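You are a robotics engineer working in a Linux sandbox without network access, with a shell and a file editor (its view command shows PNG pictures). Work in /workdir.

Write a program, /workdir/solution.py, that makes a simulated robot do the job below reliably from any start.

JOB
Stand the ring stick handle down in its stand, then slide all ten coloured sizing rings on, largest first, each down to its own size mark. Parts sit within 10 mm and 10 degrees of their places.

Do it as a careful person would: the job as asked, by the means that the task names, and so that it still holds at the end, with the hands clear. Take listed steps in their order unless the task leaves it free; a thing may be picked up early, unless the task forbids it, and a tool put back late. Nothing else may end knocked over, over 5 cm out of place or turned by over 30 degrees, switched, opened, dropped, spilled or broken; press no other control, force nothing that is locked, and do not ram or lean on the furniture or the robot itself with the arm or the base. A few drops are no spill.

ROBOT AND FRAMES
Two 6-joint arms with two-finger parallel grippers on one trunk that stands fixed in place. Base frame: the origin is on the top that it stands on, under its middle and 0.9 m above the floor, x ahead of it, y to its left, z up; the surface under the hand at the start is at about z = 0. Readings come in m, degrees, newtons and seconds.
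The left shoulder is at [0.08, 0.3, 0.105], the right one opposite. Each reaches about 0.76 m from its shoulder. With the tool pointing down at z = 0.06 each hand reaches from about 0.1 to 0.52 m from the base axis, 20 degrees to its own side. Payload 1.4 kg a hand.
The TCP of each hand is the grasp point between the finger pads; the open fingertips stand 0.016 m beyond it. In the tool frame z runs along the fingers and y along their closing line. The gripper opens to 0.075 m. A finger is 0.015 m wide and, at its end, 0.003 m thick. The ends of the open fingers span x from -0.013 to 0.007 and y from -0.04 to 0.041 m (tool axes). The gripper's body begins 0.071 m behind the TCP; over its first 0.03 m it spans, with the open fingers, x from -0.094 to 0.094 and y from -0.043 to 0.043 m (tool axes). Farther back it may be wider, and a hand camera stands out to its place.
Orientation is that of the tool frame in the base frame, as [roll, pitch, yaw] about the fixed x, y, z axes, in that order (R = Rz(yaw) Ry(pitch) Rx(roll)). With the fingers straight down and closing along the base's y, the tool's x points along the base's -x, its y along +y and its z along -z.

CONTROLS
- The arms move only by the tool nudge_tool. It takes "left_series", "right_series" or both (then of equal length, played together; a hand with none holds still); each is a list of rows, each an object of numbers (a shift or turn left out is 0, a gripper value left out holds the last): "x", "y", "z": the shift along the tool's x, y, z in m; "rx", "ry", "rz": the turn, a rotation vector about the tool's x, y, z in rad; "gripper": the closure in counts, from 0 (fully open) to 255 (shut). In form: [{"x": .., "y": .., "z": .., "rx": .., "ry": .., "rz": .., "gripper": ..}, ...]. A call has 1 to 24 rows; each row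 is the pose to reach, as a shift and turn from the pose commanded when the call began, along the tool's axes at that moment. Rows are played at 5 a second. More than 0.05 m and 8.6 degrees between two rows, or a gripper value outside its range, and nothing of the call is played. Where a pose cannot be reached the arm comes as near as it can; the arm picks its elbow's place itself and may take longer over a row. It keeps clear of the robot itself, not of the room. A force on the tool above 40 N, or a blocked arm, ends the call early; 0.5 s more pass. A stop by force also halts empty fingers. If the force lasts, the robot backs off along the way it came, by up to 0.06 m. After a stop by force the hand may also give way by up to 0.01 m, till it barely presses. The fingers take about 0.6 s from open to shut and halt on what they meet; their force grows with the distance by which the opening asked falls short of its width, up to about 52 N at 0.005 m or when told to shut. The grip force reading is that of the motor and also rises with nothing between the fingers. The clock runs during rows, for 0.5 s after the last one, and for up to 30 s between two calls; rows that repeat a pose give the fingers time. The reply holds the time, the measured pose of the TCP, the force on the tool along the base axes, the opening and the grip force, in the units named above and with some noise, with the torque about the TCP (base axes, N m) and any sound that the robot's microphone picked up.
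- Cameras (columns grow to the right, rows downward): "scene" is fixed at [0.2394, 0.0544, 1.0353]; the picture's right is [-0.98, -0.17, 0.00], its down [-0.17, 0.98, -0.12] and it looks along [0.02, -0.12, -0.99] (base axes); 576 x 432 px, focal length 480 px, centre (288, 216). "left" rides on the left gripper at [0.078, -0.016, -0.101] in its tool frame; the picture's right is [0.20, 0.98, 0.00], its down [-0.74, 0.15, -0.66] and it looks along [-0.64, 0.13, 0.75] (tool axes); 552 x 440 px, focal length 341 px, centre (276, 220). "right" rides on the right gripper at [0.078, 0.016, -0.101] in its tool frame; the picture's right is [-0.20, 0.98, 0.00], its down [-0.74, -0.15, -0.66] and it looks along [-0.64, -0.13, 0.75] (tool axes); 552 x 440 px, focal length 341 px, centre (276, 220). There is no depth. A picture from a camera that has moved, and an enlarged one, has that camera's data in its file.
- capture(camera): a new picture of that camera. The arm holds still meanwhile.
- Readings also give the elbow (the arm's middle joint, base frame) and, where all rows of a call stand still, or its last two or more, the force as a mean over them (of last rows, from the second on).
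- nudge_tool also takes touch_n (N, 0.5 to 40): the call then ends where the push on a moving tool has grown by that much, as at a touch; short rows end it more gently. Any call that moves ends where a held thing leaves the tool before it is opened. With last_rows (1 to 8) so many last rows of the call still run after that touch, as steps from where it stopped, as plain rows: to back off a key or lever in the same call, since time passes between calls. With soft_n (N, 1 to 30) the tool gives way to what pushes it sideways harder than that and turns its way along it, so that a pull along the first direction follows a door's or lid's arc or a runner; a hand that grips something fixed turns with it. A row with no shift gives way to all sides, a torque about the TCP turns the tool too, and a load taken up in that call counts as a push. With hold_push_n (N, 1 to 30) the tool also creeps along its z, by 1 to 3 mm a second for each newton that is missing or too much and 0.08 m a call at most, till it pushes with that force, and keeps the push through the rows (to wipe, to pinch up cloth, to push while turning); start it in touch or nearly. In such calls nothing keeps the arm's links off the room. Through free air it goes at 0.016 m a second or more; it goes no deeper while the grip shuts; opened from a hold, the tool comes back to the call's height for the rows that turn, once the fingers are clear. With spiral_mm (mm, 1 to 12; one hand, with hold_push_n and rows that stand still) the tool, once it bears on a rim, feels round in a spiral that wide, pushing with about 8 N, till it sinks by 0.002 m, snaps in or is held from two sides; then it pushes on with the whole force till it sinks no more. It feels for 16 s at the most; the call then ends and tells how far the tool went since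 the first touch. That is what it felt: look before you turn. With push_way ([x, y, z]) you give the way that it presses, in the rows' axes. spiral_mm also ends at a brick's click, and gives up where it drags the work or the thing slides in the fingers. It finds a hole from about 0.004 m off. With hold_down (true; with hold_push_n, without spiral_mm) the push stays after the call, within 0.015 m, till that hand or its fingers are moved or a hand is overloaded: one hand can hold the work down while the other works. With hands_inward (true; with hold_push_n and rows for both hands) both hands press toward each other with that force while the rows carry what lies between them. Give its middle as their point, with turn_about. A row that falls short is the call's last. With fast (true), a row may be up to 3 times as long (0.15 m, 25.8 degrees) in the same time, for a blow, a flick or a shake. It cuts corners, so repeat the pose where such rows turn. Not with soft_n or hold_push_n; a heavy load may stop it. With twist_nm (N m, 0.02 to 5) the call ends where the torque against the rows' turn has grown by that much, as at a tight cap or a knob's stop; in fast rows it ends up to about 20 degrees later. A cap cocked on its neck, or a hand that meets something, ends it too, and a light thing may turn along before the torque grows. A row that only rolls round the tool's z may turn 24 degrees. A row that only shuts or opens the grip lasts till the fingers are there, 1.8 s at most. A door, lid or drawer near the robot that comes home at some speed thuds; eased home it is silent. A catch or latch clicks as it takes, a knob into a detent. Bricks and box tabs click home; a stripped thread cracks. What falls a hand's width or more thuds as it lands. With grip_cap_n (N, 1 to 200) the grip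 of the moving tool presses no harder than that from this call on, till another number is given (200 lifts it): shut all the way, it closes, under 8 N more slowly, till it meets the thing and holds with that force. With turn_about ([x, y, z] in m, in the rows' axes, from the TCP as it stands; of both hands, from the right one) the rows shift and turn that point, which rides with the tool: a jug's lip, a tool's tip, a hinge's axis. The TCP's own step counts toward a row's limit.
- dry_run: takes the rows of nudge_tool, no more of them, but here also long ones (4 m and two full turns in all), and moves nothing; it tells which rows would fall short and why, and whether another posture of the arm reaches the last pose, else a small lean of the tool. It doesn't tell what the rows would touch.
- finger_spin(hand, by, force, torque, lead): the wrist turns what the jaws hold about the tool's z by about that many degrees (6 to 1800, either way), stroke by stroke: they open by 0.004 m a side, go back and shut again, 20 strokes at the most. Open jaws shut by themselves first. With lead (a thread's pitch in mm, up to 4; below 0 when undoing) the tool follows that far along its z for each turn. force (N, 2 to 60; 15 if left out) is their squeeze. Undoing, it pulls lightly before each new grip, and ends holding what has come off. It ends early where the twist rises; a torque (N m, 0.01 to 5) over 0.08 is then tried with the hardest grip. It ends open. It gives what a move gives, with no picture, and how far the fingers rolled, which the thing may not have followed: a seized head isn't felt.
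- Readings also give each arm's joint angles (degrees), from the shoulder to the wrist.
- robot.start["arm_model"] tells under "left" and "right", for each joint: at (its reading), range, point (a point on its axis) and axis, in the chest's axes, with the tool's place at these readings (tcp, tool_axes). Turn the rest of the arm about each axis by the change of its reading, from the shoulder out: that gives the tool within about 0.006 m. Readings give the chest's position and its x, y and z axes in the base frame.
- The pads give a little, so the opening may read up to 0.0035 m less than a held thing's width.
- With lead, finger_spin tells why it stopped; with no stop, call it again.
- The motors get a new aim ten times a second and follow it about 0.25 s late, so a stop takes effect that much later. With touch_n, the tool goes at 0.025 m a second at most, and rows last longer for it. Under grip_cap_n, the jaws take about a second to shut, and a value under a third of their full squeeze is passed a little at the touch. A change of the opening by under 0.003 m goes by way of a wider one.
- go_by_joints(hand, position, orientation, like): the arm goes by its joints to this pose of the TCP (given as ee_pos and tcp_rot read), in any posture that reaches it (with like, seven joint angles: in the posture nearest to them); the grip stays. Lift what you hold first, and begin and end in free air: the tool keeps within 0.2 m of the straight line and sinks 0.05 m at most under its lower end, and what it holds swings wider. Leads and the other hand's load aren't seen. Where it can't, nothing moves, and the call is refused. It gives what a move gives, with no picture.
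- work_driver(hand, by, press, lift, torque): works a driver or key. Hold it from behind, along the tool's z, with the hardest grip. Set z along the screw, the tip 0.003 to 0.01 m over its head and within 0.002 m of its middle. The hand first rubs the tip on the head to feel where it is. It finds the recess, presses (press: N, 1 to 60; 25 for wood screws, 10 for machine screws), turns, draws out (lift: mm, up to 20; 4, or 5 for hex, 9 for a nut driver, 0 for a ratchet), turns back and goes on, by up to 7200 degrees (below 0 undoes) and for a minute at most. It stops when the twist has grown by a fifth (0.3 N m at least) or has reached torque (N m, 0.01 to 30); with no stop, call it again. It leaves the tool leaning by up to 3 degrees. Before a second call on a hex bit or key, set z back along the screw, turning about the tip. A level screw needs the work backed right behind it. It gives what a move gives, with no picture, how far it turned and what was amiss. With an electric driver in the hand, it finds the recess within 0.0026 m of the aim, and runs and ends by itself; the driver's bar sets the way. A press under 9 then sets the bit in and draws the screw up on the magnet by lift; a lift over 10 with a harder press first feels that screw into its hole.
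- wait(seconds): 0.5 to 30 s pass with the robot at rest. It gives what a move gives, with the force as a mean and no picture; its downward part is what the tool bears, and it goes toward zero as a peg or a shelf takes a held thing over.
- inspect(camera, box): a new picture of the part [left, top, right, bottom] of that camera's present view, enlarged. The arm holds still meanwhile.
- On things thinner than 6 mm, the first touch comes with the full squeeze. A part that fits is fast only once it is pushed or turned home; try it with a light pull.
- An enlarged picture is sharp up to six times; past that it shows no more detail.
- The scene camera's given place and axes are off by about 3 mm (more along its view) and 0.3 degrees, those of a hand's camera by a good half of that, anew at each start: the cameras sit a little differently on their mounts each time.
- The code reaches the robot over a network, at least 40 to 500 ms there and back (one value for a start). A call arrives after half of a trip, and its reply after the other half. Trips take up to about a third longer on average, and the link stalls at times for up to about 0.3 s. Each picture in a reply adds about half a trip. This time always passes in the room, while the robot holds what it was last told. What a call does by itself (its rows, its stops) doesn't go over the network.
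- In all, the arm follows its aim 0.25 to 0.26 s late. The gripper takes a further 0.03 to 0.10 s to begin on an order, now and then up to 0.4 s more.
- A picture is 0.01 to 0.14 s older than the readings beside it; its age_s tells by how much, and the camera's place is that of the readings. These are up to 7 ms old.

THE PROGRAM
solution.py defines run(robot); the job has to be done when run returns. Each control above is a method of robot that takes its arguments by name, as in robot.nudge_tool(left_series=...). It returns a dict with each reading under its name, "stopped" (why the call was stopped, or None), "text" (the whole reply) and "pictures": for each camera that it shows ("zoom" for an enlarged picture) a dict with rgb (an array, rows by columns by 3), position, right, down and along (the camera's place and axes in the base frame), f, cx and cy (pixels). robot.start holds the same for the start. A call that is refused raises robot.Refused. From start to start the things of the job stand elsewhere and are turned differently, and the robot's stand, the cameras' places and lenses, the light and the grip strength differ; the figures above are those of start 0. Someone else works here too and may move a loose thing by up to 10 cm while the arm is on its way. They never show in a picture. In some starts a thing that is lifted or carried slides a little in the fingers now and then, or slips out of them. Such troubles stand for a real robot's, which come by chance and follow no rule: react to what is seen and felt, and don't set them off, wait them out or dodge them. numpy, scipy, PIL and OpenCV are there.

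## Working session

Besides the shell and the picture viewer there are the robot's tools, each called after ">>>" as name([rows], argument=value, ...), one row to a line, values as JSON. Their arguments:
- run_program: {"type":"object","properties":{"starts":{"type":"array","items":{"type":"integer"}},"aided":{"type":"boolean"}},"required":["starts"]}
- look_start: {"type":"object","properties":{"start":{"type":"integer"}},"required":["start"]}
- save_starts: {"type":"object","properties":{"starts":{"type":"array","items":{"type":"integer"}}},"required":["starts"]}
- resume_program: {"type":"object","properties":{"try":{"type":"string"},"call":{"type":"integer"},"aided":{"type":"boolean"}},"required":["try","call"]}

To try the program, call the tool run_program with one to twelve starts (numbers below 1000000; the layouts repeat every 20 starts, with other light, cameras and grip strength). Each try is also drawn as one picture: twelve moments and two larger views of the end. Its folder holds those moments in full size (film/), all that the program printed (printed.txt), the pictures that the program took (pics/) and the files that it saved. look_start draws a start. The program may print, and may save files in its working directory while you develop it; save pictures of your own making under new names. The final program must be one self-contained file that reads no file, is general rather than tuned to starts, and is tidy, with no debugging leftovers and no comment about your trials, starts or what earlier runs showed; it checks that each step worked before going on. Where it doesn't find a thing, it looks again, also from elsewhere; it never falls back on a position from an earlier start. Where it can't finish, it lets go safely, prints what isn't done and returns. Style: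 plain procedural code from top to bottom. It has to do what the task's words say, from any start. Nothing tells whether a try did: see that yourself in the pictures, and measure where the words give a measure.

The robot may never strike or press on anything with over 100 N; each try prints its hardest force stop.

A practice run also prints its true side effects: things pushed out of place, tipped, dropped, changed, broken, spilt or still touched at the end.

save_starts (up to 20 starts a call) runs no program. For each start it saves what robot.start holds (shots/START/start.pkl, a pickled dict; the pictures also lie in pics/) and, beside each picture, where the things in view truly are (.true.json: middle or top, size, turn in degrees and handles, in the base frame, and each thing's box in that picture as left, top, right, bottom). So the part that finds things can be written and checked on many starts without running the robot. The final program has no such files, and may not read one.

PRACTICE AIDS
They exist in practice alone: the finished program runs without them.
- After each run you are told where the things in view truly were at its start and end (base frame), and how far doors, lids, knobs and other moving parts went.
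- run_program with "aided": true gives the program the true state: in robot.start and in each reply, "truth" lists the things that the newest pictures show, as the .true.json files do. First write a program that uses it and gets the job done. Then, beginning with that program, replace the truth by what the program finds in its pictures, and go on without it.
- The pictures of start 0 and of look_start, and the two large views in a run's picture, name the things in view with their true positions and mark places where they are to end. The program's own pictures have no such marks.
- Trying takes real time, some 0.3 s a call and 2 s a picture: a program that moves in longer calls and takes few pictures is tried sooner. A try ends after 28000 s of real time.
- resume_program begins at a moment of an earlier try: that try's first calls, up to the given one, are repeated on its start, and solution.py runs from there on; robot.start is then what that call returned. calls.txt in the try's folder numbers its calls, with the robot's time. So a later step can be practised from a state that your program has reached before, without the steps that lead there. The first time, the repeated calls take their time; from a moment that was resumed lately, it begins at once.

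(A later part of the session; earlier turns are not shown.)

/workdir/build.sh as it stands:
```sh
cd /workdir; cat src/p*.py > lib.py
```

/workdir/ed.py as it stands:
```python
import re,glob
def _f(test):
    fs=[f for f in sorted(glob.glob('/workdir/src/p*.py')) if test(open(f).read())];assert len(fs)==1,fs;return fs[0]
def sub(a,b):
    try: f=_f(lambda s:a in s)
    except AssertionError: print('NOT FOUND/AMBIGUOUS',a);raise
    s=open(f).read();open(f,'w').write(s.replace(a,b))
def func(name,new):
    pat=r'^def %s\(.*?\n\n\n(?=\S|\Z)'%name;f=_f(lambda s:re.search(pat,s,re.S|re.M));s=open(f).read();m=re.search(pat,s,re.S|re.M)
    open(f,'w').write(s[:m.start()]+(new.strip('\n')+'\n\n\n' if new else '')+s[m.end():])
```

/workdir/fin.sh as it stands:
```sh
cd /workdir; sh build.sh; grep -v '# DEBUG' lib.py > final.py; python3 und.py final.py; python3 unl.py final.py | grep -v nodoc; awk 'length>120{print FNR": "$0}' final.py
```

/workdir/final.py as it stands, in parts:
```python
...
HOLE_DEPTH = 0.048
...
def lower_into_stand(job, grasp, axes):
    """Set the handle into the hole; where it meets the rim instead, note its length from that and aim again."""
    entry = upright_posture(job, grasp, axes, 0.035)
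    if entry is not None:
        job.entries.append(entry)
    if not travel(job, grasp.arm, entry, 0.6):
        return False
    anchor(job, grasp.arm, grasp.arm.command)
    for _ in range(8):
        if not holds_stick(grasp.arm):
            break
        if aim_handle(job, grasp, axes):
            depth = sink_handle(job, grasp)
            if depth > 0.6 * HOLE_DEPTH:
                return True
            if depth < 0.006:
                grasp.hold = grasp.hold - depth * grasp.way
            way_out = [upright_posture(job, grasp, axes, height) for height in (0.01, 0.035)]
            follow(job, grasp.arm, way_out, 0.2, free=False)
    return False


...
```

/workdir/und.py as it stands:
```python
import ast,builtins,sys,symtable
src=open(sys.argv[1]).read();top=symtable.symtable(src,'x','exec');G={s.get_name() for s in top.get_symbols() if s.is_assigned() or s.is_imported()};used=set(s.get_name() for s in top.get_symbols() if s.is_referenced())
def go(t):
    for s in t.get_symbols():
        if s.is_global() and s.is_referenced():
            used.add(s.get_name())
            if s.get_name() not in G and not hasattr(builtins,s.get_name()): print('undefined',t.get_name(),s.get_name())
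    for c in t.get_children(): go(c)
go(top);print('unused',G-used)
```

>>> run_program(starts=[160,163,165,171], aided=true)

```text
start 160: the program ran to its end; ended at 467 s after 339 calls; force stops 0; side effects: none; picture: runs/049_start160/film.png
truly, at the start (base frame, m): ring stick stand middle [0.35, 0.085, 0.03], turned -100.0 degrees; ring stick middle [0.487, -0.036, 0.01], turned 90.0 degrees; black sizing ring middle [0.453, 0.231, 0.004], turned 115.0 degrees; blue sizing ring middle [0.45, 0.179, 0.004], turned 158.0 degrees; purple sizing ring middle [0.459, 0.124, 0.004], turned 56.0 degrees; green sizing ring middle [0.21, 0.166, 0.01], turned 33.0 degrees; teal sizing ring middle [0.326, -0.147, 0.004], turned 75.0 degrees; white sizing ring middle [0.311, -0.078, 0.004], turned 143.0 degrees; orange sizing ring middle [0.489, -0.103, 0.004], turned 159.0 degrees; yellow sizing ring middle [0.325, -0.321, 0.004], turned 13.0 degrees; red sizing ring middle [0.301, -0.006, 0.004], turned -164.0 degrees; pink sizing ring middle [0.244, -0.202, 0.01], turned -164.0 degrees; brass wire spool middle [0.502, 0.37, 0.011], turned -90.0 degrees; wire nippers handle middle [0.555, 0.276, 0.007], turned to 20.0 degrees (shut 20.0, open 0.0); wire nippers middle [0.575, 0.245, 0.007], turned -142.0 degrees; wrapped bead ring middle [0.455, 0.487, 0.004], turned -90.0 degrees
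truly, at the end (base frame, m): ring stick stand middle [0.35, 0.085, 0.03], turned -100.0 degrees; ring stick middle [0.35, 0.085, 0.157], turned -73.0 degrees; black sizing ring middle [0.453, 0.231, 0.004], turned 115.0 degrees; blue sizing ring middle [0.45, 0.179, 0.004], turned 158.0 degrees; purple sizing ring middle [0.459, 0.124, 0.004], turned 56.0 degrees; green sizing ring middle [0.21, 0.166, 0.01], turned 33.0 degrees; teal sizing ring middle [0.326, -0.147, 0.004], turned 75.0 degrees; white sizing ring middle [0.311, -0.078, 0.004], turned 143.0 degrees; orange sizing ring middle [0.489, -0.103, 0.004], turned 159.0 degrees; yellow sizing ring middle [0.325, -0.321, 0.004], turned 13.0 degrees; red sizing ring middle [0.301, -0.006, 0.004], turned -164.0 degrees; pink sizing ring middle [0.244, -0.202, 0.01], turned -164.0 degrees; steel bench block middle [0.33, 0.5, 0.01], turned -82.0 degrees; wrapped bead ring middle [0.455, 0.487, 0.004], turned -90.0 degrees
truly, parts that move: wire nippers handle turns from 20 (shut) to 0 (open) degrees: 20 at the start, 20 to 20 on the way, 20 at the end; chain-nose pliers handle turns from 34 (shut) to 0 (open) degrees: 34 at the start, 34 to 34 on the way, 34 at the end; green ring box lid turns from 0 (shut) to 95 (open) degrees: -0 at the start, -0 to -0 on the way, -0 at the end
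Not done: these rings are not at their marks: blue, orange, green, pink, black, red, white, purple, yellow, teal

start 163: the program ran to its end; ended at 423 s after 321 calls; force stops 0; side effects: none; picture: runs/049_start163/film.png
truly, at the start (base frame, m): ring stick stand middle [0.296, 0.023, 0.03], turned -167.0 degrees; ring stick middle [0.437, -0.136, 0.01], turned 90.0 degrees; black sizing ring middle [0.424, -0.024, 0.004], turned -4.0 degrees; blue sizing ring middle [0.269, 0.206, 0.004], turned 33.0 degrees; purple sizing ring middle [0.407, 0.054, 0.004], turned -176.0 degrees; green sizing ring middle [0.281, 0.126, 0.004], turned -23.0 degrees; teal sizing ring middle [0.152, 0.066, 0.01], turned -114.0 degrees; white sizing ring middle [0.254, -0.082, 0.004], turned -146.0 degrees; orange sizing ring middle [0.497, -0.022, 0.004], turned -93.0 degrees; yellow sizing ring middle [0.209, -0.062, 0.01], turned 34.0 degrees; red sizing ring middle [0.35, -0.296, 0.004], turned -165.0 degrees; pink sizing ring middle [0.215, -0.387, 0.01], turned -104.0 degrees; brass wire spool middle [0.452, 0.27, 0.011], turned -90.0 degrees; wrapped bead ring middle [0.405, 0.387, 0.004], turned -90.0 degrees; wire tail middle [0.431, 0.378, 0.0], turned -90.0 degrees; brass wire middle [0.525, -0.28, 0.001]
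truly, at the end (base frame, m): ring stick stand middle [0.296, 0.023, 0.03], turned -167.0 degrees; ring stick middle [0.296, 0.024, 0.157], turned 19.0 degrees; black sizing ring middle [0.424, -0.024, 0.004], turned -4.0 degrees; blue sizing ring middle [0.269, 0.206, 0.004], turned 33.0 degrees; purple sizing ring middle [0.407, 0.054, 0.004], turned -176.0 degrees; green sizing ring middle [0.281, 0.126, 0.004], turned -23.0 degrees; teal sizing ring middle [0.152, 0.066, 0.01], turned -114.0 degrees; white sizing ring middle [0.254, -0.082, 0.004], turned -146.0 degrees; orange sizing ring middle [0.497, -0.022, 0.004], turned -93.0 degrees; yellow sizing ring middle [0.209, -0.062, 0.01], turned 34.0 degrees; red sizing ring middle [0.35, -0.296, 0.004], turned -165.0 degrees; pink sizing ring middle [0.215, -0.387, 0.01], turned -104.0 degrees; ring size board middle [0.214, -0.332, 0.003], turned -107.0 degrees; steel bench block middle [0.28, 0.4, 0.01], turned -82.0 degrees; bench brush middle [0.291, -0.712, 0.008], turned 5.0 degrees
truly, parts that move: chain-nose pliers handle turns from 34 (shut) to 0 (open) degrees: 34 at the start, 34 to 34 on the way, 34 at the end; green ring box lid turns from 0 (shut) to 95 (open) degrees: -0 at the start, -0 to -0 on the way, -0 at the end; wire nippers handle turns from 20 (shut) to 0 (open) degrees: 20 at the start, 20 to 20 on the way, 20 at the end
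Not done: these rings are not at their marks: blue, orange, green, pink, black, red, white, purple, yellow, teal

start 165: the program ran to its end; ended at 452 s after 339 calls; force stops 0; side effects: none; picture: runs/049_start165/film.png
truly, at the start (base frame, m): ring stick stand middle [0.372, -0.141, 0.03], turned 105.0 degrees; ring stick middle [0.437, 0.014, 0.01], turned 90.0 degrees; black sizing ring middle [0.291, 0.409, 0.004], turned -161.0 degrees; blue sizing ring middle [0.279, 0.094, 0.004], turned 175.0 degrees; purple sizing ring middle [0.342, -0.029, 0.004], turned 56.0 degrees; green sizing ring middle [0.226, 0.005, 0.004], turned -1.0 degrees; teal sizing ring middle [0.507, 0.088, 0.004], turned -33.0 degrees; white sizing ring middle [0.462, 0.111, 0.004], turned 3.0 degrees; orange sizing ring middle [0.4, -0.041, 0.004], turned -8.0 degrees; red sizing ring middle [0.264, 0.151, 0.004], turned 93.0 degrees; pink sizing ring middle [0.198, -0.116, 0.01], turned -147.0 degrees; wire nippers handle middle [0.505, 0.326, 0.007], turned to 20.0 degrees (shut 20.0, open 0.0); stone bead middle [0.457, 0.178, 0.003], turned -94.0 degrees; wire nippers middle [0.525, 0.295, 0.007], turned -142.0 degrees; brass wire spool middle [0.452, 0.42, 0.011], turned -90.0 degrees; chain-nose pliers handle middle [0.534, -0.301, 0.005], turned to 34.0 degrees (shut 34.0, open 0.0)
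truly, at the end (base frame, m): ring stick stand middle [0.372, -0.141, 0.03], turned 105.0 degrees; ring stick middle [0.373, -0.14, 0.157], turned -131.0 degrees; black sizing ring middle [0.291, 0.409, 0.004], turned -161.0 degrees; blue sizing ring middle [0.279, 0.094, 0.004], turned 175.0 degrees; purple sizing ring middle [0.342, -0.029, 0.004], turned 56.0 degrees; green sizing ring middle [0.226, 0.005, 0.004], turned -1.0 degrees; teal sizing ring middle [0.507, 0.088, 0.004], turned -33.0 degrees; white sizing ring middle [0.462, 0.111, 0.004], turned 3.0 degrees; orange sizing ring middle [0.4, -0.041, 0.004], turned -8.0 degrees; yellow sizing ring middle [0.339, 0.156, 0.004], turned -5.0 degrees; red sizing ring middle [0.264, 0.151, 0.004], turned 93.0 degrees; pink sizing ring middle [0.198, -0.116, 0.01], turned -147.0 degrees; steel bench block middle [0.28, 0.55, 0.01], turned -82.0 degrees; bench brush middle [0.291, -0.562, 0.008], turned 5.0 degrees; polishing cloth middle [0.294, -0.706, 0.009], its own corners [[0.23, -0.656, 0.005], [0.227, -0.738, 0.001], [0.375, -0.771, 0.001], [0.338, -0.621, 0.001]], 67% lying open; rawhide mallet middle [0.213, 0.741, 0.019], turned 86.0 degrees
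truly, parts that move: wire nippers handle turns from 20 (shut) to 0 (open) degrees: 20 at the start, 20 to 20 on the way, 20 at the end; chain-nose pliers handle turns from 34 (shut) to 0 (open) degrees: 34 at the start, 34 to 34 on the way, 34 at the end; green ring box lid turns from 0 (shut) to 95 (open) degrees: -0 at the start, -0 to -0 on the way, -0 at the end
Not done: these rings are not at their marks: blue, orange, green, pink, black, red, white, purple, yellow, teal

start 171: the program ran to its end; ended at 575 s after 358 calls; force stops 0; side effects: none; picture: runs/049_start171/film.png
truly, at the start (base frame, m): ring stick stand middle [0.385, 0.271, 0.03], turned 8.0 degrees; ring stick middle [0.487, 0.064, 0.01], turned 90.0 degrees; black sizing ring middle [0.263, 0.36, 0.01], turned -121.0 degrees; blue sizing ring middle [0.449, 0.167, 0.004], turned -137.0 degrees; purple sizing ring middle [0.345, 0.121, 0.004], turned 145.0 degrees; green sizing ring middle [0.237, 0.27, 0.01], turned -82.0 degrees; white sizing ring middle [0.415, -0.205, 0.004], turned -113.0 degrees; orange sizing ring middle [0.3, 0.049, 0.004], turned 90.0 degrees; yellow sizing ring middle [0.266, -0.23, 0.004], turned -169.0 degrees; red sizing ring middle [0.316, -0.005, 0.004], turned 115.0 degrees; pink sizing ring middle [0.22, 0.059, 0.01], turned 99.0 degrees; stone bead middle [0.507, 0.228, 0.003], turned -94.0 degrees; ring size board middle [0.251, 0.278, 0.003], turned -88.0 degrees; wire nippers handle middle [0.555, 0.376, 0.007], turned to 20.0 degrees (shut 20.0, open 0.0); wire nippers middle [0.575, 0.345, 0.007], turned -142.0 degrees; chain-nose pliers handle middle [0.584, -0.251, 0.005], turned to 34.0 degrees (shut 34.0,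 open 0.0)
truly, at the end (base frame, m): ring stick stand middle [0.385, 0.271, 0.03], turned 8.0 degrees; ring stick middle [0.386, 0.271, 0.157], turned -163.0 degrees; black sizing ring middle [0.263, 0.36, 0.01], turned -121.0 degrees; blue sizing ring middle [0.449, 0.167, 0.004], turned -137.0 degrees; purple sizing ring middle [0.345, 0.121, 0.004], turned 145.0 degrees; green sizing ring middle [0.237, 0.27, 0.01], turned -82.0 degrees; teal sizing ring middle [0.367, -0.061, 0.004], turned -169.0 degrees; white sizing ring middle [0.415, -0.205, 0.004], turned -113.0 degrees; orange sizing ring middle [0.3, 0.049, 0.004], turned 90.0 degrees; yellow sizing ring middle [0.266, -0.23, 0.004], turned -169.0 degrees; red sizing ring middle [0.316, -0.005, 0.004], turned 115.0 degrees; pink sizing ring middle [0.22, 0.059, 0.01], turned 99.0 degrees; steel bench block middle [0.33, 0.6, 0.01], turned -82.0 degrees; bench brush middle [0.341, -0.512, 0.008], turned 5.0 degrees; polishing cloth middle [0.344, -0.656, 0.009], its own corners [[0.28, -0.606, 0.005], [0.277, -0.688, 0.001], [0.425, -0.721, 0.001], [0.388, -0.571, 0.001]], 67% lying open; ring size board middle [0.251, 0.278, 0.003], turned -88.0 degrees
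truly, parts that move: wire nippers handle turns from 20 (shut) to 0 (open) degrees: 20 at the start, 20 to 20 on the way, 20 at the end; chain-nose pliers handle turns from 34 (shut) to 0 (open) degrees: 34 at the start, 34 to 34 on the way, 34 at the end
Not done: these rings are not at their marks: blue, orange, green, pink, black, red, white, purple, yellow, teal
```

```bash
cd /workdir; sh brief.sh runs/049_* | cut -c1-200 | grep stick; for f in runs/049_*; do grep "   handle" $f/out.txt | tr -d '[]' | awk '{printf "%s/%s ",$3,$4}'; echo; done; echo; grep -H "   handle" runs/0[34]*/out.txt | grep -v "^runs/049" | tr -d '[]' | awk '$5<0.56{printf "%s:%s ",substr($1,6,12),$5}'
```

```text
 stick@166l32 c0.78 hhhhhhhh SURVEY <lay stick [ 0.47  -0.03   0.011] [-0.505 -0.863  0.029]> TIP0.2 TIP0.19 SURVEY 
 stick@288l32 c0.79 hhh sink-14 sink-25 sink-38 sink-47 <Not done: these rings are not at their marks: blue, orange, green, pink, black, red, white, purple, yellow, te> <END [-117, -131, -138, -152, -
 stick@168r32 c0.74 hhhhhhhh SURVEY <lay stick [ 0.47  -0.12   0.011] [0.711 0.703 0.029]> TIP0.03 TIP0.03 SURVEY 
 stick@268r32 c0.74 hhh sink-18 sink-24 sink-38 sink-48 <Not done: these rings are not at their marks: blue, orange, green, pink, black, red, white, purple, yellow, te> <END [-117, -131, -144, -152, -
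 stick@166r32 c0.76 hhhhhhhh SURVEY <lay stick [0.44  0.    0.011] [-0.495  0.869  0.029]> TIP0.0 TIP0.0 SURVEY 
 stick@288r32 c0.73 hhhh sink-14 sink-24 sink-39 sink-48 <Not done: these rings are not at their marks: blue, orange, green, pink, black, red, white, purple, yellow, te> <END [-117, -131, -144, -152, 
 stick@171l32 c0.78 hhhhhhhh SURVEY <lay stick [0.5   0.09  0.011] [0.497 0.867 0.029]> TIP0.0 TIP0.0 SURVEY 
 stick@293l25 c0.73 hhhhh sink-16 sink-25 sink-39 sink-48 <Not done: these rings are not at their marks: blue, orange, green, pink, black, red, white, purple, yellow, te> <END [-117, -131, -138, -152,
0.72/0.15 0.72/0.3 0.72/0.15 0.73/0.16 0.73/0.12 0.73/0.3 0.71/0.29 0.72/0.17 0.75/0.75 0.75/0.69 0.74/0.73 
0.75/0.34 0.75/0.34 0.74/0.32 0.75/0.33 0.75/0.33 0.75/0.34 0.74/0.33 0.74/0.33 0.79/0.49 0.78/0.51 0.76/0.6 
0.67/0.2 0.71/0.35 0.67/0.3 0.67/0.31 0.67/0.3 0.69/0.33 0.71/0.34 0.71/0.33 0.74/0.77 0.75/0.76 0.75/0.7 0.75/0.7 
0.77/0.39 0.77/0.38 0.76/0.38 0.77/0.38 0.77/0.4 0.77/0.37 0.76/0.37 0.77/0.37 0.77/0.57 0.76/0.63 0.72/0.59 0.76/0.57 0.76/0.56 

031_start48/:0.44 031_start48/:0.54 031_start48/:0.53 031_start48/:0.54 031_start48/:0.51 031_start48/:0.51 031_start48/:0.55 031_start51/:0.55 031_start51/:0.55 031_start51/:0.54 031_start51/:0.49 031_start61/:0.54 033_start65/:0.41 033_start65/:0.44 033_start65/:0.48 033_start65/:0.48 033_start67/:0.52 033_start67/:0.5 033_start67/:0.5 033_start67/:0.38 033_start67/:0.47 033_start67/:0.51 033_start67/:0.49 033_start67/:0.52 033_start73/:0.51 033_start73/:0.53 033_start74/:0.54 033_start74/:0.49 033_start74/:0.47 033_start75/:0.55 033_start75/:0.53 033_start76/:0.52 033_start76/:0.53 033_start76/:0.52 033_start76/:0.55 033_start77/:0.45 033_start77/:0.49 033_start77/:0.48 041_start104:0.51 041_start104:0.54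 041_start104:0.49 041_start104:0.53 041_start80/:0.54 041_start80/:0.53 041_start80/:0.54 041_start80/:0.53 041_start80/:0.54 041_start80/:0.48 041_start80/:0.55 041_start80/:0.54 041_start87/:0.54 041_start88/:0.52 041_start88/:0.55 041_start88/:0.47 041_start88/:0.51 041_start88/:0.5 041_start90/:0.47 041_start90/:0.46 041_start90/:0.5 041_start95/:0.53 041_start99/:0.55 041_start99/:0.54 045_start113:0.55 045_start114:0.54 045_start117:0.36 045_start117:0.45 045_start117:0.46 045_start117:0.41 045_start117:0.49 045_start117:0.48 045_start117:0.42 046_start119:0.53 046_start119:0.53 046_start119:0.52 046_start125:0.45 046_start125:0.52 046_start125:0.52 046_start125:0.52 046_start125:0.55 046_start125:0.54 046_start125:0.51 046_start125:0.54 046_start132:0.46 046_start132:0.43 046_start132:0.54 046_start132:0.53 046_start132:0.51 046_start132:0.5 046_start133:0.55 046_start133:0.54 046_start133:0.54 046_start133:0.52 046_start133:0.55 046_start134:0.53 046_start136:0.55 046_start137:0.53 046_start137:0.51 046_start137:0.5 046_start137:0.5 046_start137:0.5 046_start139:0.5 046_start139:0.54 046_start139:0.51 046_start139:0.49 047_start144:0.55 047_start144:0.54 047_start144:0.52 047_start144:0.51 047_start144:0.54 047_start144:0.54 047_start147:0.54 047_start147:0.53 047_start148:0.48 047_start148:0.53 047_start148:0.49 047_start148:0.5 047_start148:0.51 047_start157:0.44 047_start157:0.5 047_start157:0.46 047_start157:0.42 047_start157:0.46 047_start157:0.47 047_start157:0.46 047_start177:0.49 047_start177:0.55 047_start177:0.5 
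```

```bash
cd /workdir; grep -h "   neck" runs/0[34]*/out.txt | tr -d '[]' | awk '{print $2}' | sort -n | awk 'NR<=15{printf "%s ",$1} END{print NR}'; cat > e4.py <<'E'
from ed import *
sub('''            if depth > 0.6 * HOLE_DEPTH:
''','''            if 0.6 * HOLE_DEPTH < depth < HOLE_DEPTH + 0.0065:
''')
E
python3 e4.py; sh fin.sh; cp final.py solution.py; cp final.py final_050.py; rm -rf src_050; cp -r src src_050; grep -n "DEBUG\|TRUTH\|open(\|pickle\|sys\." solution.py
```

```text
0.68 0.69 0.69 0.69 0.71 0.71 0.71 0.71 0.71 0.72 0.72 0.72 0.72 0.72 0.72 339
unused {'run'}
```

>>> run_program(starts=[212,213,214,215,216,217,218,219,220,221])

```text
start 212: the program ran to its end; ended at 1201 s after 657 calls; force stops 0; side effects: none; picture: runs/050_start212/film.png
truly, at the start (base frame, m): ring stick stand middle [0.346, -0.037, 0.03], turned -4.0 degrees; ring stick middle [0.487, -0.136, 0.01], turned 90.0 degrees; black sizing ring middle [0.248, -0.083, 0.01], turned 38.0 degrees; blue sizing ring middle [0.341, 0.2, 0.004], turned -40.0 degrees; purple sizing ring middle [0.348, 0.128, 0.004], turned 77.0 degrees; green sizing ring middle [0.352, -0.224, 0.004], turned -141.0 degrees; teal sizing ring middle [0.354, 0.083, 0.004], turned -78.0 degrees; white sizing ring middle [0.415, -0.423, 0.004], turned 114.0 degrees; orange sizing ring middle [0.439, -0.305, 0.004], turned -30.0 degrees; yellow sizing ring middle [0.313, -0.142, 0.004], turned -150.0 degrees; red sizing ring middle [0.226, -0.234, 0.01], turned -20.0 degrees; pink sizing ring middle [0.388, -0.335, 0.004], turned 53.0 degrees; brass wire spool middle [0.502, 0.27, 0.011], turned -90.0 degrees; wrapped bead ring middle [0.455, 0.387, 0.004], turned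 -90.0 degrees; steel bench block middle [0.33, 0.4, 0.01], turned -82.0 degrees; brass wire middle [0.575, -0.28, 0.001]
truly, at the end (base frame, m): ring stick stand middle [0.346, -0.037, 0.03], turned -4.0 degrees; ring stick middle [0.346, -0.037, 0.157], turned 8.0 degrees; black sizing ring middle [0.346, -0.037, 0.179], turned 30.0 degrees; blue sizing ring middle [0.346, -0.037, 0.125], turned -60.0 degrees; purple sizing ring middle [0.346, -0.037, 0.22], turned 60.0 degrees; green sizing ring middle [0.346, -0.037, 0.152], turned -120.0 degrees; teal sizing ring middle [0.346, -0.037, 0.25], turned -67.0 degrees; white sizing ring middle [0.346, -0.037, 0.206], turned -180.0 degrees; orange sizing ring middle [0.346, -0.037, 0.137], turned 15.0 degrees; yellow sizing ring middle [0.346, -0.037, 0.236], turned -136.0 degrees; red sizing ring middle [0.346, -0.037, 0.192], turned 0.0 degrees; pink sizing ring middle [0.346, -0.037, 0.166], turned 105.0 degrees; rawhide mallet middle [0.263, 0.591, 0.019], turned 86.0 degrees; ring size board middle [0.211, -0.273, 0.003], turned -81.0 degrees; steel bench block middle [0.33, 0.4, 0.01], turned -82.0 degrees; bench brush middle [0.341, -0.712, 0.008], turned 5.0 degrees
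truly, parts that move: green ring box lid turns from 0 (shut) to 95 (open) degrees: -0 at the start, -0 to -0 on the way, -0 at the end; wire nippers handle turns from 20 (shut) to 0 (open) degrees: 20 at the start, 20 to 20 on the way, 20 at the end; chain-nose pliers handle turns from 34 (shut) to 0 (open) degrees: 34 at the start, 34 to 34 on the way, 34 at the end

start 213: the program ran to its end; ended at 1294 s after 656 calls; force stops 0; side effects: none; picture: runs/050_start213/film.png
truly, at the start (base frame, m): ring stick stand middle [0.338, 0.146, 0.03], turned -143.0 degrees; ring stick middle [0.437, 0.014, 0.01], turned 90.0 degrees; black sizing ring middle [0.19, 0.41, 0.004], turned -160.0 degrees; blue sizing ring middle [0.322, 0.4, 0.004], turned 52.0 degrees; purple sizing ring middle [0.215, 0.022, 0.007], turned -24.0 degrees; green sizing ring middle [0.368, 0.258, 0.004], turned 84.0 degrees; teal sizing ring middle [0.303, -0.143, 0.004], turned -125.0 degrees; white sizing ring middle [0.453, -0.057, 0.004], turned 67.0 degrees; orange sizing ring middle [0.315, -0.046, 0.004], turned 142.0 degrees; yellow sizing ring middle [0.163, -0.148, 0.01], turned -56.0 degrees; red sizing ring middle [0.36, -0.066, 0.004], turned -91.0 degrees; pink sizing ring middle [0.203, 0.063, 0.004], turned 162.0 degrees; wire nippers handle middle [0.505, 0.326, 0.007], turned to 20.0 degrees (shut 20.0, open 0.0); stone bead middle [0.457, 0.178, 0.003], turned -94.0 degrees; wire nippers middle [0.525, 0.295, 0.007], turned -142.0 degrees; brass wire spool middle [0.452, 0.42, 0.011], turned -90.0 degrees
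truly, at the end (base frame, m): ring stick stand middle [0.338, 0.146, 0.03], turned -143.0 degrees; ring stick middle [0.338, 0.146, 0.157], turned 176.0 degrees; black sizing ring middle [0.338, 0.146, 0.179], turned 109.0 degrees; blue sizing ring middle [0.338, 0.146, 0.124], turned 4.0 degrees; purple sizing ring middle [0.338, 0.146, 0.221], turned 49.0 degrees; green sizing ring middle [0.338, 0.146, 0.151], turned 64.0 degrees; teal sizing ring middle [0.338, 0.146, 0.25], turned -91.0 degrees; white sizing ring middle [0.338, 0.146, 0.207], turned 79.0 degrees; orange sizing ring middle [0.338, 0.146, 0.138], turned 169.0 degrees; yellow sizing ring middle [0.338, 0.146, 0.234], turned -11.0 degrees; red sizing ring middle [0.338, 0.146, 0.193], turned -71.0 degrees; pink sizing ring middle [0.338, 0.146, 0.166], turned -161.0 degrees; steel bench block middle [0.28, 0.55, 0.01], turned -82.0 degrees; polishing cloth middle [0.294, -0.706, 0.009], its own corners [[0.23, -0.656, 0.005], [0.227, -0.738, 0.001], [0.375, -0.771, 0.001], [0.338, -0.621, 0.001]], 67% lying open; rawhide mallet middle [0.213, 0.741, 0.019], turned 86.0 degrees; ring size board middle [0.176, 0.215, 0.003], turned -90.0 degrees
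truly, parts that move: wire nippers handle turns from 20 (shut) to 0 (open) degrees: 20 at the start, 20 to 20 on the way, 20 at the end; chain-nose pliers handle turns from 34 (shut) to 0 (open) degrees: 34 at the start, 34 to 34 on the way, 34 at the end; green ring box lid turns from 0 (shut) to 95 (open) degrees: -0 at the start, -0 to -0 on the way, -0 at the end

start 214: the program ran to its end; ended at 1112 s after 648 calls; force stops 0; side effects: none; picture: runs/050_start214/film.png
truly, at the start (base frame, m): ring stick stand middle [0.474, 0.045, 0.03], turned -95.0 degrees; ring stick middle [0.487, -0.036, 0.01], turned 90.0 degrees; black sizing ring middle [0.234, -0.015, 0.004], turned 137.0 degrees; blue sizing ring middle [0.445, 0.187, 0.004], turned 50.0 degrees; purple sizing ring middle [0.36, 0.166, 0.004], turned 97.0 degrees; green sizing ring middle [0.266, -0.114, 0.009], turned 136.0 degrees; teal sizing ring middle [0.346, 0.038, 0.004], turned 59.0 degrees; white sizing ring middle [0.297, 0.013, 0.004], turned -62.0 degrees; orange sizing ring middle [0.444, -0.11, 0.004], turned 170.0 degrees; yellow sizing ring middle [0.398, -0.174, 0.004], turned 147.0 degrees; red sizing ring middle [0.351, -0.088, 0.004], turned 114.0 degrees; pink sizing ring middle [0.232, -0.254, 0.01], turned -32.0 degrees; brass wire spool middle [0.502, 0.37, 0.011], turned -90.0 degrees; wire nippers handle middle [0.555, 0.276, 0.007], turned to 20.0 degrees (shut 20.0, open 0.0); ring size board middle [0.24, -0.216, 0.003], turned -81.0 degrees; wire nippers middle [0.575, 0.245, 0.007], turned -142.0 degrees
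truly, at the end (base frame, m): ring stick stand middle [0.474, 0.045, 0.03], turned -95.0 degrees; ring stick middle [0.474, 0.045, 0.157], turned 168.0 degrees; black sizing ring middle [0.474, 0.045, 0.179], turned 160.0 degrees; blue sizing ring middle [0.474, 0.045, 0.124], turned 40.0 degrees; purple sizing ring middle [0.474, 0.045, 0.22], turned 85.0 degrees; green sizing ring middle [0.474, 0.045, 0.152], turned 100.0 degrees; teal sizing ring middle [0.474, 0.045, 0.248], turned 70.0 degrees; white sizing ring middle [0.474, 0.045, 0.206], turned -50.0 degrees; orange sizing ring middle [0.474, 0.045, 0.138], turned -170.0 degrees; yellow sizing ring middle [0.474, 0.045, 0.234], turned 175.0 degrees; red sizing ring middle [0.474, 0.045, 0.192], turned 130.0 degrees; pink sizing ring middle [0.474, 0.045, 0.165], turned 10.0 degrees; ring size board middle [0.24, -0.216, 0.003], turned -81.0 degrees; polishing cloth middle [0.344, -0.756, 0.009], its own corners [[0.28, -0.706, 0.005], [0.277, -0.788, 0.001], [0.425, -0.821, 0.001], [0.388, -0.671, 0.001]], 67% lying open
truly, parts that move: wire nippers handle turns from 20 (shut) to 0 (open) degrees: 20 at the start, 20 to 20 on the way, 20 at the end; chain-nose pliers handle turns from 34 (shut) to 0 (open) degrees: 34 at the start, 34 to 34 on the way, 34 at the end; green ring box lid turns from 0 (shut) to 95 (open) degrees: -0 at the start, -0 to -0 on the way, -0 at the end

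start 215: the program ran to its end; ended at 1159 s after 654 calls; force stops 0; side effects: none; picture: runs/050_start215/film.png
truly, at the start (base frame, m): ring stick stand middle [0.369, 0.139, 0.03], turned -108.0 degrees; ring stick middle [0.437, 0.014, 0.01], turned 90.0 degrees; black sizing ring middle [0.251, 0.241, 0.004], turned 115.0 degrees; blue sizing ring middle [0.245, 0.117, 0.004], turned 63.0 degrees; purple sizing ring middle [0.31, -0.041, 0.004], turned 71.0 degrees; green sizing ring middle [0.41, -0.121, 0.004], turned -176.0 degrees; teal sizing ring middle [0.347, -0.142, 0.004], turned 113.0 degrees; white sizing ring middle [0.315, 0.318, 0.004], turned -167.0 degrees; orange sizing ring middle [0.362, 0.257, 0.004], turned 62.0 degrees; yellow sizing ring middle [0.151, 0.049, 0.004], turned -133.0 degrees; red sizing ring middle [0.249, 0.062, 0.004], turned 14.0 degrees; pink sizing ring middle [0.31, -0.202, 0.004], turned 88.0 degrees; wire nippers handle middle [0.505, 0.326, 0.007], turned to 20.0 degrees (shut 20.0, open 0.0); stone bead middle [0.457, 0.178, 0.003], turned -94.0 degrees; wire nippers middle [0.525, 0.295, 0.007], turned -142.0 degrees; brass wire spool middle [0.452, 0.42, 0.011], turned -90.0 degrees
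truly, at the end (base frame, m): ring stick stand middle [0.369, 0.139, 0.03], turned -108.0 degrees; ring stick middle [0.369, 0.138, 0.157], turned -70.0 degrees; black sizing ring middle [0.369, 0.138, 0.179], turned 103.0 degrees; blue sizing ring middle [0.369, 0.138, 0.125], turned 73.0 degrees; purple sizing ring middle [0.369, 0.138, 0.221], turned 103.0 degrees; green sizing ring middle [0.369, 0.138, 0.153], turned -152.0 degrees; teal sizing ring middle [0.369, 0.138, 0.25], turned 143.0 degrees; white sizing ring middle [0.369, 0.138, 0.206], turned 163.0 degrees; orange sizing ring middle [0.369, 0.138, 0.138], turned 43.0 degrees; yellow sizing ring middle [0.369, 0.138, 0.236], turned -104.0 degrees; red sizing ring middle [0.369, 0.138, 0.191], turned 43.0 degrees; pink sizing ring middle [0.369, 0.138, 0.163], turned 133.0 degrees; polishing cloth middle [0.294, -0.706, 0.009], its own corners [[0.23, -0.656, 0.005], [0.227, -0.738, 0.001], [0.375, -0.771, 0.001], [0.338, -0.621, 0.001]], 67% lying open; ring size board middle [0.176, 0.215, 0.003], turned -90.0 degrees
truly, parts that move: wire nippers handle turns from 20 (shut) to 0 (open) degrees: 20 at the start, 20 to 20 on the way, 20 at the end; chain-nose pliers handle turns from 34 (shut) to 0 (open) degrees: 34 at the start, 34 to 34 on the way, 34 at the end; green ring box lid turns from 0 (shut) to 95 (open) degrees: -0 at the start, -0 to -0 on the way, -0 at the end

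start 216: the program ran to its end; ended at 1247 s after 681 calls; force stops 0; side effects: none; picture: runs/050_start216/film.png
truly, at the start (base frame, m): ring stick stand middle [0.442, 0.045, 0.03], turned -97.0 degrees; ring stick middle [0.487, -0.036, 0.01], turned 90.0 degrees; black sizing ring middle [0.361, 0.184, 0.004], turned -34.0 degrees; blue sizing ring middle [0.303, -0.051, 0.004], turned 11.0 degrees; purple sizing ring middle [0.53, 0.084, 0.004], turned -36.0 degrees; green sizing ring middle [0.327, 0.261, 0.004], turned 111.0 degrees; teal sizing ring middle [0.232, -0.221, 0.01], turned 121.0 degrees; white sizing ring middle [0.356, 0.041, 0.004], turned -156.0 degrees; orange sizing ring middle [0.298, -0.11, 0.004], turned 120.0 degrees; yellow sizing ring middle [0.423, -0.232, 0.004], turned 43.0 degrees; red sizing ring middle [0.351, -0.232, 0.004], turned -20.0 degrees; pink sizing ring middle [0.37, -0.16, 0.004], turned 21.0 degrees; brass wire spool middle [0.502, 0.37, 0.011], turned -90.0 degrees; wire nippers handle middle [0.555, 0.276, 0.007], turned to 20.0 degrees (shut 20.0, open 0.0); wire nippers middle [0.575, 0.245, 0.007], turned -142.0 degrees; wrapped bead ring middle [0.455, 0.487, 0.004], turned -90.0 degrees
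truly, at the end (base frame, m): ring stick stand middle [0.442, 0.045, 0.03], turned -97.0 degrees; ring stick middle [0.442, 0.045, 0.157], turned -70.0 degrees; black sizing ring middle [0.442, 0.045, 0.179], turned -48.0 degrees; blue sizing ring middle [0.442, 0.045, 0.124], turned 42.0 degrees; purple sizing ring middle [0.442, 0.045, 0.22], turned -18.0 degrees; green sizing ring middle [0.442, 0.045, 0.152], turned 87.0 degrees; teal sizing ring middle [0.442, 0.045, 0.248], turned 162.0 degrees; white sizing ring middle [0.442, 0.045, 0.209], turned -141.0 degrees; orange sizing ring middle [0.442, 0.045, 0.138], turned 147.0 degrees; yellow sizing ring middle [0.442, 0.045, 0.234], turned 72.0 degrees; red sizing ring middle [0.442, 0.045, 0.191], turned 12.0 degrees; pink sizing ring middle [0.442, 0.045, 0.165], turned 42.0 degrees; bench brush middle [0.341, -0.612, 0.008], turned 5.0 degrees; ring size board middle [0.205, -0.193, 0.003], turned -96.0 degrees; polishing cloth middle [0.344, -0.756, 0.009], its own corners [[0.28, -0.706, 0.005], [0.277, -0.788, 0.001], [0.425, -0.821, 0.001], [0.388, -0.671, 0.001]], 67% lying open
truly, parts that move: wire nippers handle turns from 20 (shut) to 0 (open) degrees: 20 at the start, 20 to 20 on the way, 20 at the end; chain-nose pliers handle turns from 34 (shut) to 0 (open) degrees: 34 at the start, 34 to 34 on the way, 34 at the end; green ring box lid turns from 0 (shut) to 95 (open) degrees: -0 at the start, -0 to -0 on the way, -0 at the end

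start 217: the program ran to its end; ended at 1197 s after 678 calls; force stops 0; side effects: none; picture: runs/050_start217/film.png
truly, at the start (base frame, m): ring stick stand middle [0.423, 0.156, 0.03], turned 67.0 degrees; ring stick middle [0.487, -0.086, 0.01], turned 90.0 degrees; black sizing ring middle [0.304, 0.217, 0.004], turned 159.0 degrees; blue sizing ring middle [0.309, -0.03, 0.004], turned -113.0 degrees; purple sizing ring middle [0.241, -0.156, 0.01], turned -93.0 degrees; green sizing ring middle [0.333, 0.14, 0.004], turned -111.0 degrees; teal sizing ring middle [0.379, 0.057, 0.004], turned 31.0 degrees; white sizing ring middle [0.201, -0.107, 0.01], turned 28.0 degrees; orange sizing ring middle [0.471, -0.201, 0.004], turned -97.0 degrees; yellow sizing ring middle [0.407, -0.144, 0.004], turned -52.0 degrees; red sizing ring middle [0.222, -0.303, 0.01], turned -142.0 degrees; pink sizing ring middle [0.309, -0.266, 0.004], turned -165.0 degrees; brass wire spool middle [0.502, 0.32, 0.011], turned -90.0 degrees; wrapped bead ring middle [0.455, 0.437, 0.004], turned -90.0 degrees; steel bench block middle [0.33, 0.45, 0.01], turned -82.0 degrees; wire nippers handle middle [0.555, 0.226, 0.007], turned to 20.0 degrees (shut 20.0, open 0.0)
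truly, at the end (base frame, m): ring stick stand middle [0.423, 0.156, 0.03], turned 67.0 degrees; ring stick middle [0.423, 0.156, 0.157], turned 180.0 degrees; black sizing ring middle [0.423, 0.156, 0.179], turned 173.0 degrees; blue sizing ring middle [0.423, 0.156, 0.124], turned -97.0 degrees; purple sizing ring middle [0.423, 0.156, 0.221], turned -38.0 degrees; green sizing ring middle [0.423, 0.156, 0.152], turned -97.0 degrees; teal sizing ring middle [0.423, 0.156, 0.248], turned 23.0 degrees; white sizing ring middle [0.423, 0.156, 0.207], turned 97.0 degrees; orange sizing ring middle [0.423, 0.156, 0.138], turned -67.0 degrees; yellow sizing ring middle [0.423, 0.156, 0.235], turned -23.0 degrees; red sizing ring middle [0.423, 0.156, 0.193], turned -97.0 degrees; pink sizing ring middle [0.423, 0.156, 0.165], turned -127.0 degrees; steel bench block middle [0.33, 0.45, 0.01], turned -82.0 degrees; ring size board middle [0.226, -0.215, 0.003], turned -90.0 degrees
truly, parts that move: wire nippers handle turns from 20 (shut) to 0 (open) degrees: 20 at the start, 20 to 20 on the way, 20 at the end; chain-nose pliers handle turns from 34 (shut) to 0 (open) degrees: 34 at the start, 34 to 34 on the way, 34 at the end; green ring box lid turns from 0 (shut) to 95 (open) degrees: -0 at the start, -0 to -0 on the way, -0 at the end

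start 218: the program ran to its end; ended at 1366 s after 693 calls; force stops 0; side effects: none; picture: runs/050_start218/film.png
truly, at the start (base frame, m): ring stick stand middle [0.284, -0.091, 0.03], turned -154.0 degrees; ring stick middle [0.437, 0.014, 0.01], turned 90.0 degrees; black sizing ring middle [0.261, 0.333, 0.004], turned 177.0 degrees; blue sizing ring middle [0.37, 0.312, 0.004], turned -54.0 degrees; purple sizing ring middle [0.522, 0.143, 0.004], turned -146.0 degrees; green sizing ring middle [0.321, 0.243, 0.004], turned -94.0 degrees; white sizing ring middle [0.453, -0.106, 0.004], turned 113.0 degrees; orange sizing ring middle [0.425, -0.189, 0.004], turned -99.0 degrees; yellow sizing ring middle [0.188, 0.032, 0.004], turned -141.0 degrees; red sizing ring middle [0.232, -0.283, 0.004], turned 44.0 degrees; pink sizing ring middle [0.291, -0.205, 0.004], turned 50.0 degrees; wire nippers handle middle [0.505, 0.326, 0.007], turned to 20.0 degrees (shut 20.0, open 0.0); stone bead middle [0.457, 0.178, 0.003], turned -94.0 degrees; brass wire spool middle [0.452, 0.42, 0.011], turned -90.0 degrees; wire nippers middle [0.525, 0.295, 0.007], turned -142.0 degrees; chain-nose pliers handle middle [0.534, -0.301, 0.005], turned to 34.0 degrees (shut 34.0, open 0.0)
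truly, at the end (base frame, m): ring stick stand middle [0.284, -0.091, 0.03], turned -154.0 degrees; ring stick middle [0.284, -0.091, 0.157], turned -108.0 degrees; black sizing ring middle [0.284, -0.091, 0.18], turned 139.0 degrees; blue sizing ring middle [0.284, -0.091, 0.123], turned -116.0 degrees; purple sizing ring middle [0.284, -0.091, 0.22], turned 109.0 degrees; green sizing ring middle [0.284, -0.091, 0.153], turned -131.0 degrees; teal sizing ring middle [0.284, -0.091, 0.25], turned -49.0 degrees; white sizing ring middle [0.284, -0.091, 0.207], turned 124.0 degrees; orange sizing ring middle [0.284, -0.091, 0.139], turned -71.0 degrees; yellow sizing ring middle [0.284, -0.091, 0.236], turned -178.0 degrees; red sizing ring middle [0.284, -0.091, 0.193], turned 49.0 degrees; pink sizing ring middle [0.284, -0.091, 0.166], turned 64.0 degrees; steel bench block middle [0.28, 0.55, 0.01], turned -82.0 degrees; bench brush middle [0.291, -0.562, 0.008], turned 5.0 degrees; rawhide mallet middle [0.213, 0.741, 0.019], turned 86.0 degrees; polishing cloth middle [0.294, -0.706, 0.009], its own corners [[0.23, -0.656, 0.005], [0.227, -0.738, 0.001], [0.375, -0.771, 0.001], [0.338, -0.621, 0.001]], 67% lying open
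truly, parts that move: wire nippers handle turns from 20 (shut) to 0 (open) degrees: 20 at the start, 20 to 20 on the way, 20 at the end; chain-nose pliers handle turns from 34 (shut) to 0 (open) degrees: 34 at the start, 34 to 34 on the way, 34 at the end; green ring box lid turns from 0 (shut) to 95 (open) degrees: -0 at the start, -0 to -0 on the way, -0 at the end

start 219: the program ran to its end; ended at 1305 s after 648 calls; force stops 0; side effects: none; picture: runs/050_start219/film.png
truly, at the start (base frame, m): ring stick stand middle [0.354, 0.128, 0.03], turned 57.0 degrees; ring stick middle [0.437, -0.086, 0.01], turned 90.0 degrees; black sizing ring middle [0.272, 0.267, 0.004], turned 27.0 degrees; blue sizing ring middle [0.155, 0.204, 0.01], turned 68.0 degrees; purple sizing ring middle [0.264, 0.095, 0.004], turned 73.0 degrees; green sizing ring middle [0.345, 0.292, 0.004], turned 174.0 degrees; teal sizing ring middle [0.28, -0.219, 0.004], turned -76.0 degrees; white sizing ring middle [0.352, -0.008, 0.004], turned 12.0 degrees; orange sizing ring middle [0.263, -0.312, 0.004], turned -13.0 degrees; yellow sizing ring middle [0.363, -0.234, 0.004], turned -12.0 degrees; red sizing ring middle [0.303, -0.171, 0.004], turned -139.0 degrees; pink sizing ring middle [0.421, -0.245, 0.004], turned 7.0 degrees; brass wire spool middle [0.452, 0.32, 0.011], turned -90.0 degrees; wire nippers handle middle [0.505, 0.226, 0.007], turned to 20.0 degrees (shut 20.0, open 0.0); wrapped bead ring middle [0.405, 0.437, 0.004], turned -90.0 degrees; wire tail middle [0.431, 0.428, 0.0], turned -90.0 degrees
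truly, at the end (base frame, m): ring stick stand middle [0.354, 0.128, 0.03], turned 57.0 degrees; ring stick middle [0.355, 0.127, 0.157], turned 174.0 degrees; black sizing ring middle [0.355, 0.127, 0.178], turned -14.0 degrees; blue sizing ring middle [0.355, 0.127, 0.126], turned 46.0 degrees; purple sizing ring middle [0.354, 0.127, 0.222], turned 90.0 degrees; green sizing ring middle [0.354, 0.127, 0.151], turned 136.0 degrees; teal sizing ring middle [0.355, 0.127, 0.248], turned -43.0 degrees; white sizing ring middle [0.355, 0.128, 0.209], turned 30.0 degrees; orange sizing ring middle [0.354, 0.128, 0.138], turned 61.0 degrees; yellow sizing ring middle [0.355, 0.127, 0.234], turned 16.0 degrees; red sizing ring middle [0.354, 0.127, 0.193], turned -104.0 degrees; pink sizing ring middle [0.354, 0.127, 0.165], turned 31.0 degrees; steel bench block middle [0.28, 0.45, 0.01], turned -82.0 degrees; green ring box lid middle [0.37, 0.59, 0.032], turned to -0.0 degrees (shut 0.0, open 95.0); rings drawer middle [0.108, 0.545, -0.133], slid to 0.0 (shut 0.0, open 0.34); ring box middle [0.37, 0.59, 0.012], turned -90.0 degrees
truly, parts that move: wire nippers handle turns from 20 (shut) to 0 (open) degrees: 20 at the start, 20 to 20 on the way, 20 at the end; chain-nose pliers handle turns from 34 (shut) to 0 (open) degrees: 34 at the start, 34 to 34 on the way, 34 at the end; green ring box lid turns from 0 (shut) to 95 (open) degrees: -0 at the start, -0 to -0 on the way, -0 at the end; rings drawer slides from 0 (shut) to 340 (open) mm: 0 at the start, 0 to 0 on the way, 0 at the end

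start 220: the program ran to its end; ended at 1103 s after 659 calls; force stops 0; side effects: none; picture: runs/050_start220/film.png
truly, at the start (base frame, m): ring stick stand middle [0.35, 0.085, 0.03], turned -100.0 degrees; ring stick middle [0.487, -0.036, 0.01], turned 90.0 degrees; black sizing ring middle [0.453, 0.231, 0.004], turned 115.0 degrees; blue sizing ring middle [0.45, 0.179, 0.004], turned 158.0 degrees; purple sizing ring middle [0.459, 0.124, 0.004], turned 56.0 degrees; green sizing ring middle [0.21, 0.166, 0.01], turned 33.0 degrees; teal sizing ring middle [0.326, -0.147, 0.004], turned 75.0 degrees; white sizing ring middle [0.311, -0.078, 0.004], turned 143.0 degrees; orange sizing ring middle [0.489, -0.103, 0.004], turned 159.0 degrees; yellow sizing ring middle [0.325, -0.321, 0.004], turned 13.0 degrees; red sizing ring middle [0.301, -0.006, 0.004], turned -164.0 degrees; pink sizing ring middle [0.244, -0.202, 0.01], turned -164.0 degrees; brass wire spool middle [0.502, 0.37, 0.011], turned -90.0 degrees; wire nippers handle middle [0.555, 0.276, 0.007], turned to 20.0 degrees (shut 20.0, open 0.0); wire nippers middle [0.575, 0.245, 0.007], turned -142.0 degrees; wrapped bead ring middle [0.455, 0.487, 0.004], turned -90.0 degrees
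truly, at the end (base frame, m): ring stick stand middle [0.35, 0.085, 0.03], turned -100.0 degrees; ring stick middle [0.35, 0.085, 0.157], turned 165.0 degrees; black sizing ring middle [0.35, 0.085, 0.181], turned 82.0 degrees; blue sizing ring middle [0.35, 0.085, 0.125], turned 127.0 degrees; purple sizing ring middle [0.35, 0.085, 0.221], turned 52.0 degrees; green sizing ring middle [0.35, 0.085, 0.152], turned 7.0 degrees; teal sizing ring middle [0.35, 0.085, 0.248], turned 97.0 degrees; white sizing ring middle [0.35, 0.085, 0.205], turned 157.0 degrees; orange sizing ring middle [0.35, 0.085, 0.139], turned 112.0 degrees; yellow sizing ring middle [0.35, 0.085, 0.234], turned 67.0 degrees; red sizing ring middle [0.35, 0.085, 0.193], turned -158.0 degrees; pink sizing ring middle [0.35, 0.085, 0.166], turned -128.0 degrees; steel bench block middle [0.33, 0.5, 0.01], turned -82.0 degrees; bench brush middle [0.341, -0.612, 0.008], turned 5.0 degrees; wrapped bead ring middle [0.455, 0.487, 0.004], turned -90.0 degrees; polishing cloth middle [0.344, -0.756, 0.009], its own corners [[0.28, -0.706, 0.005], [0.277, -0.788, 0.001], [0.425, -0.821, 0.001], [0.388, -0.671, 0.001]], 67% lying open
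truly, parts that move: wire nippers handle turns from 20 (shut) to 0 (open) degrees: 20 at the start, 20 to 20 on the way, 20 at the end; chain-nose pliers handle turns from 34 (shut) to 0 (open) degrees: 34 at the start, 34 to 34 on the way, 34 at the end; green ring box lid turns from 0 (shut) to 95 (open) degrees: -0 at the start, -0 to -0 on the way, -0 at the end

start 221: the program ran to its end; ended at 1026 s after 606 calls; force stops 0; side effects: none; picture: runs/050_start221/film.png
truly, at the start (base frame, m): ring stick stand middle [0.337, 0.033, 0.03], turned -141.0 degrees; ring stick middle [0.487, -0.136, 0.01], turned 90.0 degrees; black sizing ring middle [0.311, 0.224, 0.004], turned -36.0 degrees; blue sizing ring middle [0.367, 0.146, 0.004], turned -41.0 degrees; purple sizing ring middle [0.526, -0.02, 0.004], turned 155.0 degrees; green sizing ring middle [0.387, -0.083, 0.004], turned 68.0 degrees; teal sizing ring middle [0.297, -0.177, 0.004], turned 148.0 degrees; white sizing ring middle [0.232, -0.283, 0.01], turned -8.0 degrees; orange sizing ring middle [0.379, -0.187, 0.004], turned 128.0 degrees; yellow sizing ring middle [0.228, -0.02, 0.01], turned -62.0 degrees; red sizing ring middle [0.395, -0.335, 0.004], turned 21.0 degrees; pink sizing ring middle [0.292, -0.096, 0.004], turned 70.0 degrees; brass wire spool middle [0.502, 0.27, 0.011], turned -90.0 degrees; wrapped bead ring middle [0.455, 0.387, 0.004], turned -90.0 degrees; steel bench block middle [0.33, 0.4, 0.01], turned -82.0 degrees; brass wire middle [0.575, -0.28, 0.001]
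truly, at the end (base frame, m): ring stick stand middle [0.337, 0.033, 0.03], turned -141.0 degrees; ring stick middle [0.337, 0.033, 0.157], turned -108.0 degrees; black sizing ring middle [0.337, 0.033, 0.18], turned -56.0 degrees; blue sizing ring middle [0.337, 0.033, 0.124], turned -56.0 degrees; purple sizing ring middle [0.337, 0.033, 0.221], turned 170.0 degrees; green sizing ring middle [0.337, 0.033, 0.152], turned 94.0 degrees; teal sizing ring middle [0.337, 0.033, 0.248], turned 170.0 degrees; white sizing ring middle [0.337, 0.033, 0.205], turned 34.0 degrees; orange sizing ring middle [0.337, 0.033, 0.138], turned 154.0 degrees; yellow sizing ring middle [0.337, 0.033, 0.234], turned -41.0 degrees; red sizing ring middle [0.337, 0.033, 0.192], turned 64.0 degrees; pink sizing ring middle [0.337, 0.033, 0.166], turned 94.0 degrees; steel bench block middle [0.33, 0.4, 0.01], turned -82.0 degrees; ring size board middle [0.21, -0.23, 0.003], turned -85.0 degrees; bench brush middle [0.341, -0.712, 0.008], turned 5.0 degrees
truly, parts that move: chain-nose pliers handle turns from 34 (shut) to 0 (open) degrees: 34 at the start, 34 to 34 on the way, 34 at the end; green ring box lid turns from 0 (shut) to 95 (open) degrees: -0 at the start, -0 to -0 on the way, -0 at the end; wire nippers handle turns from 20 (shut) to 0 (open) degrees: 20 at the start, 20 to 20 on the way, 20 at the end
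```

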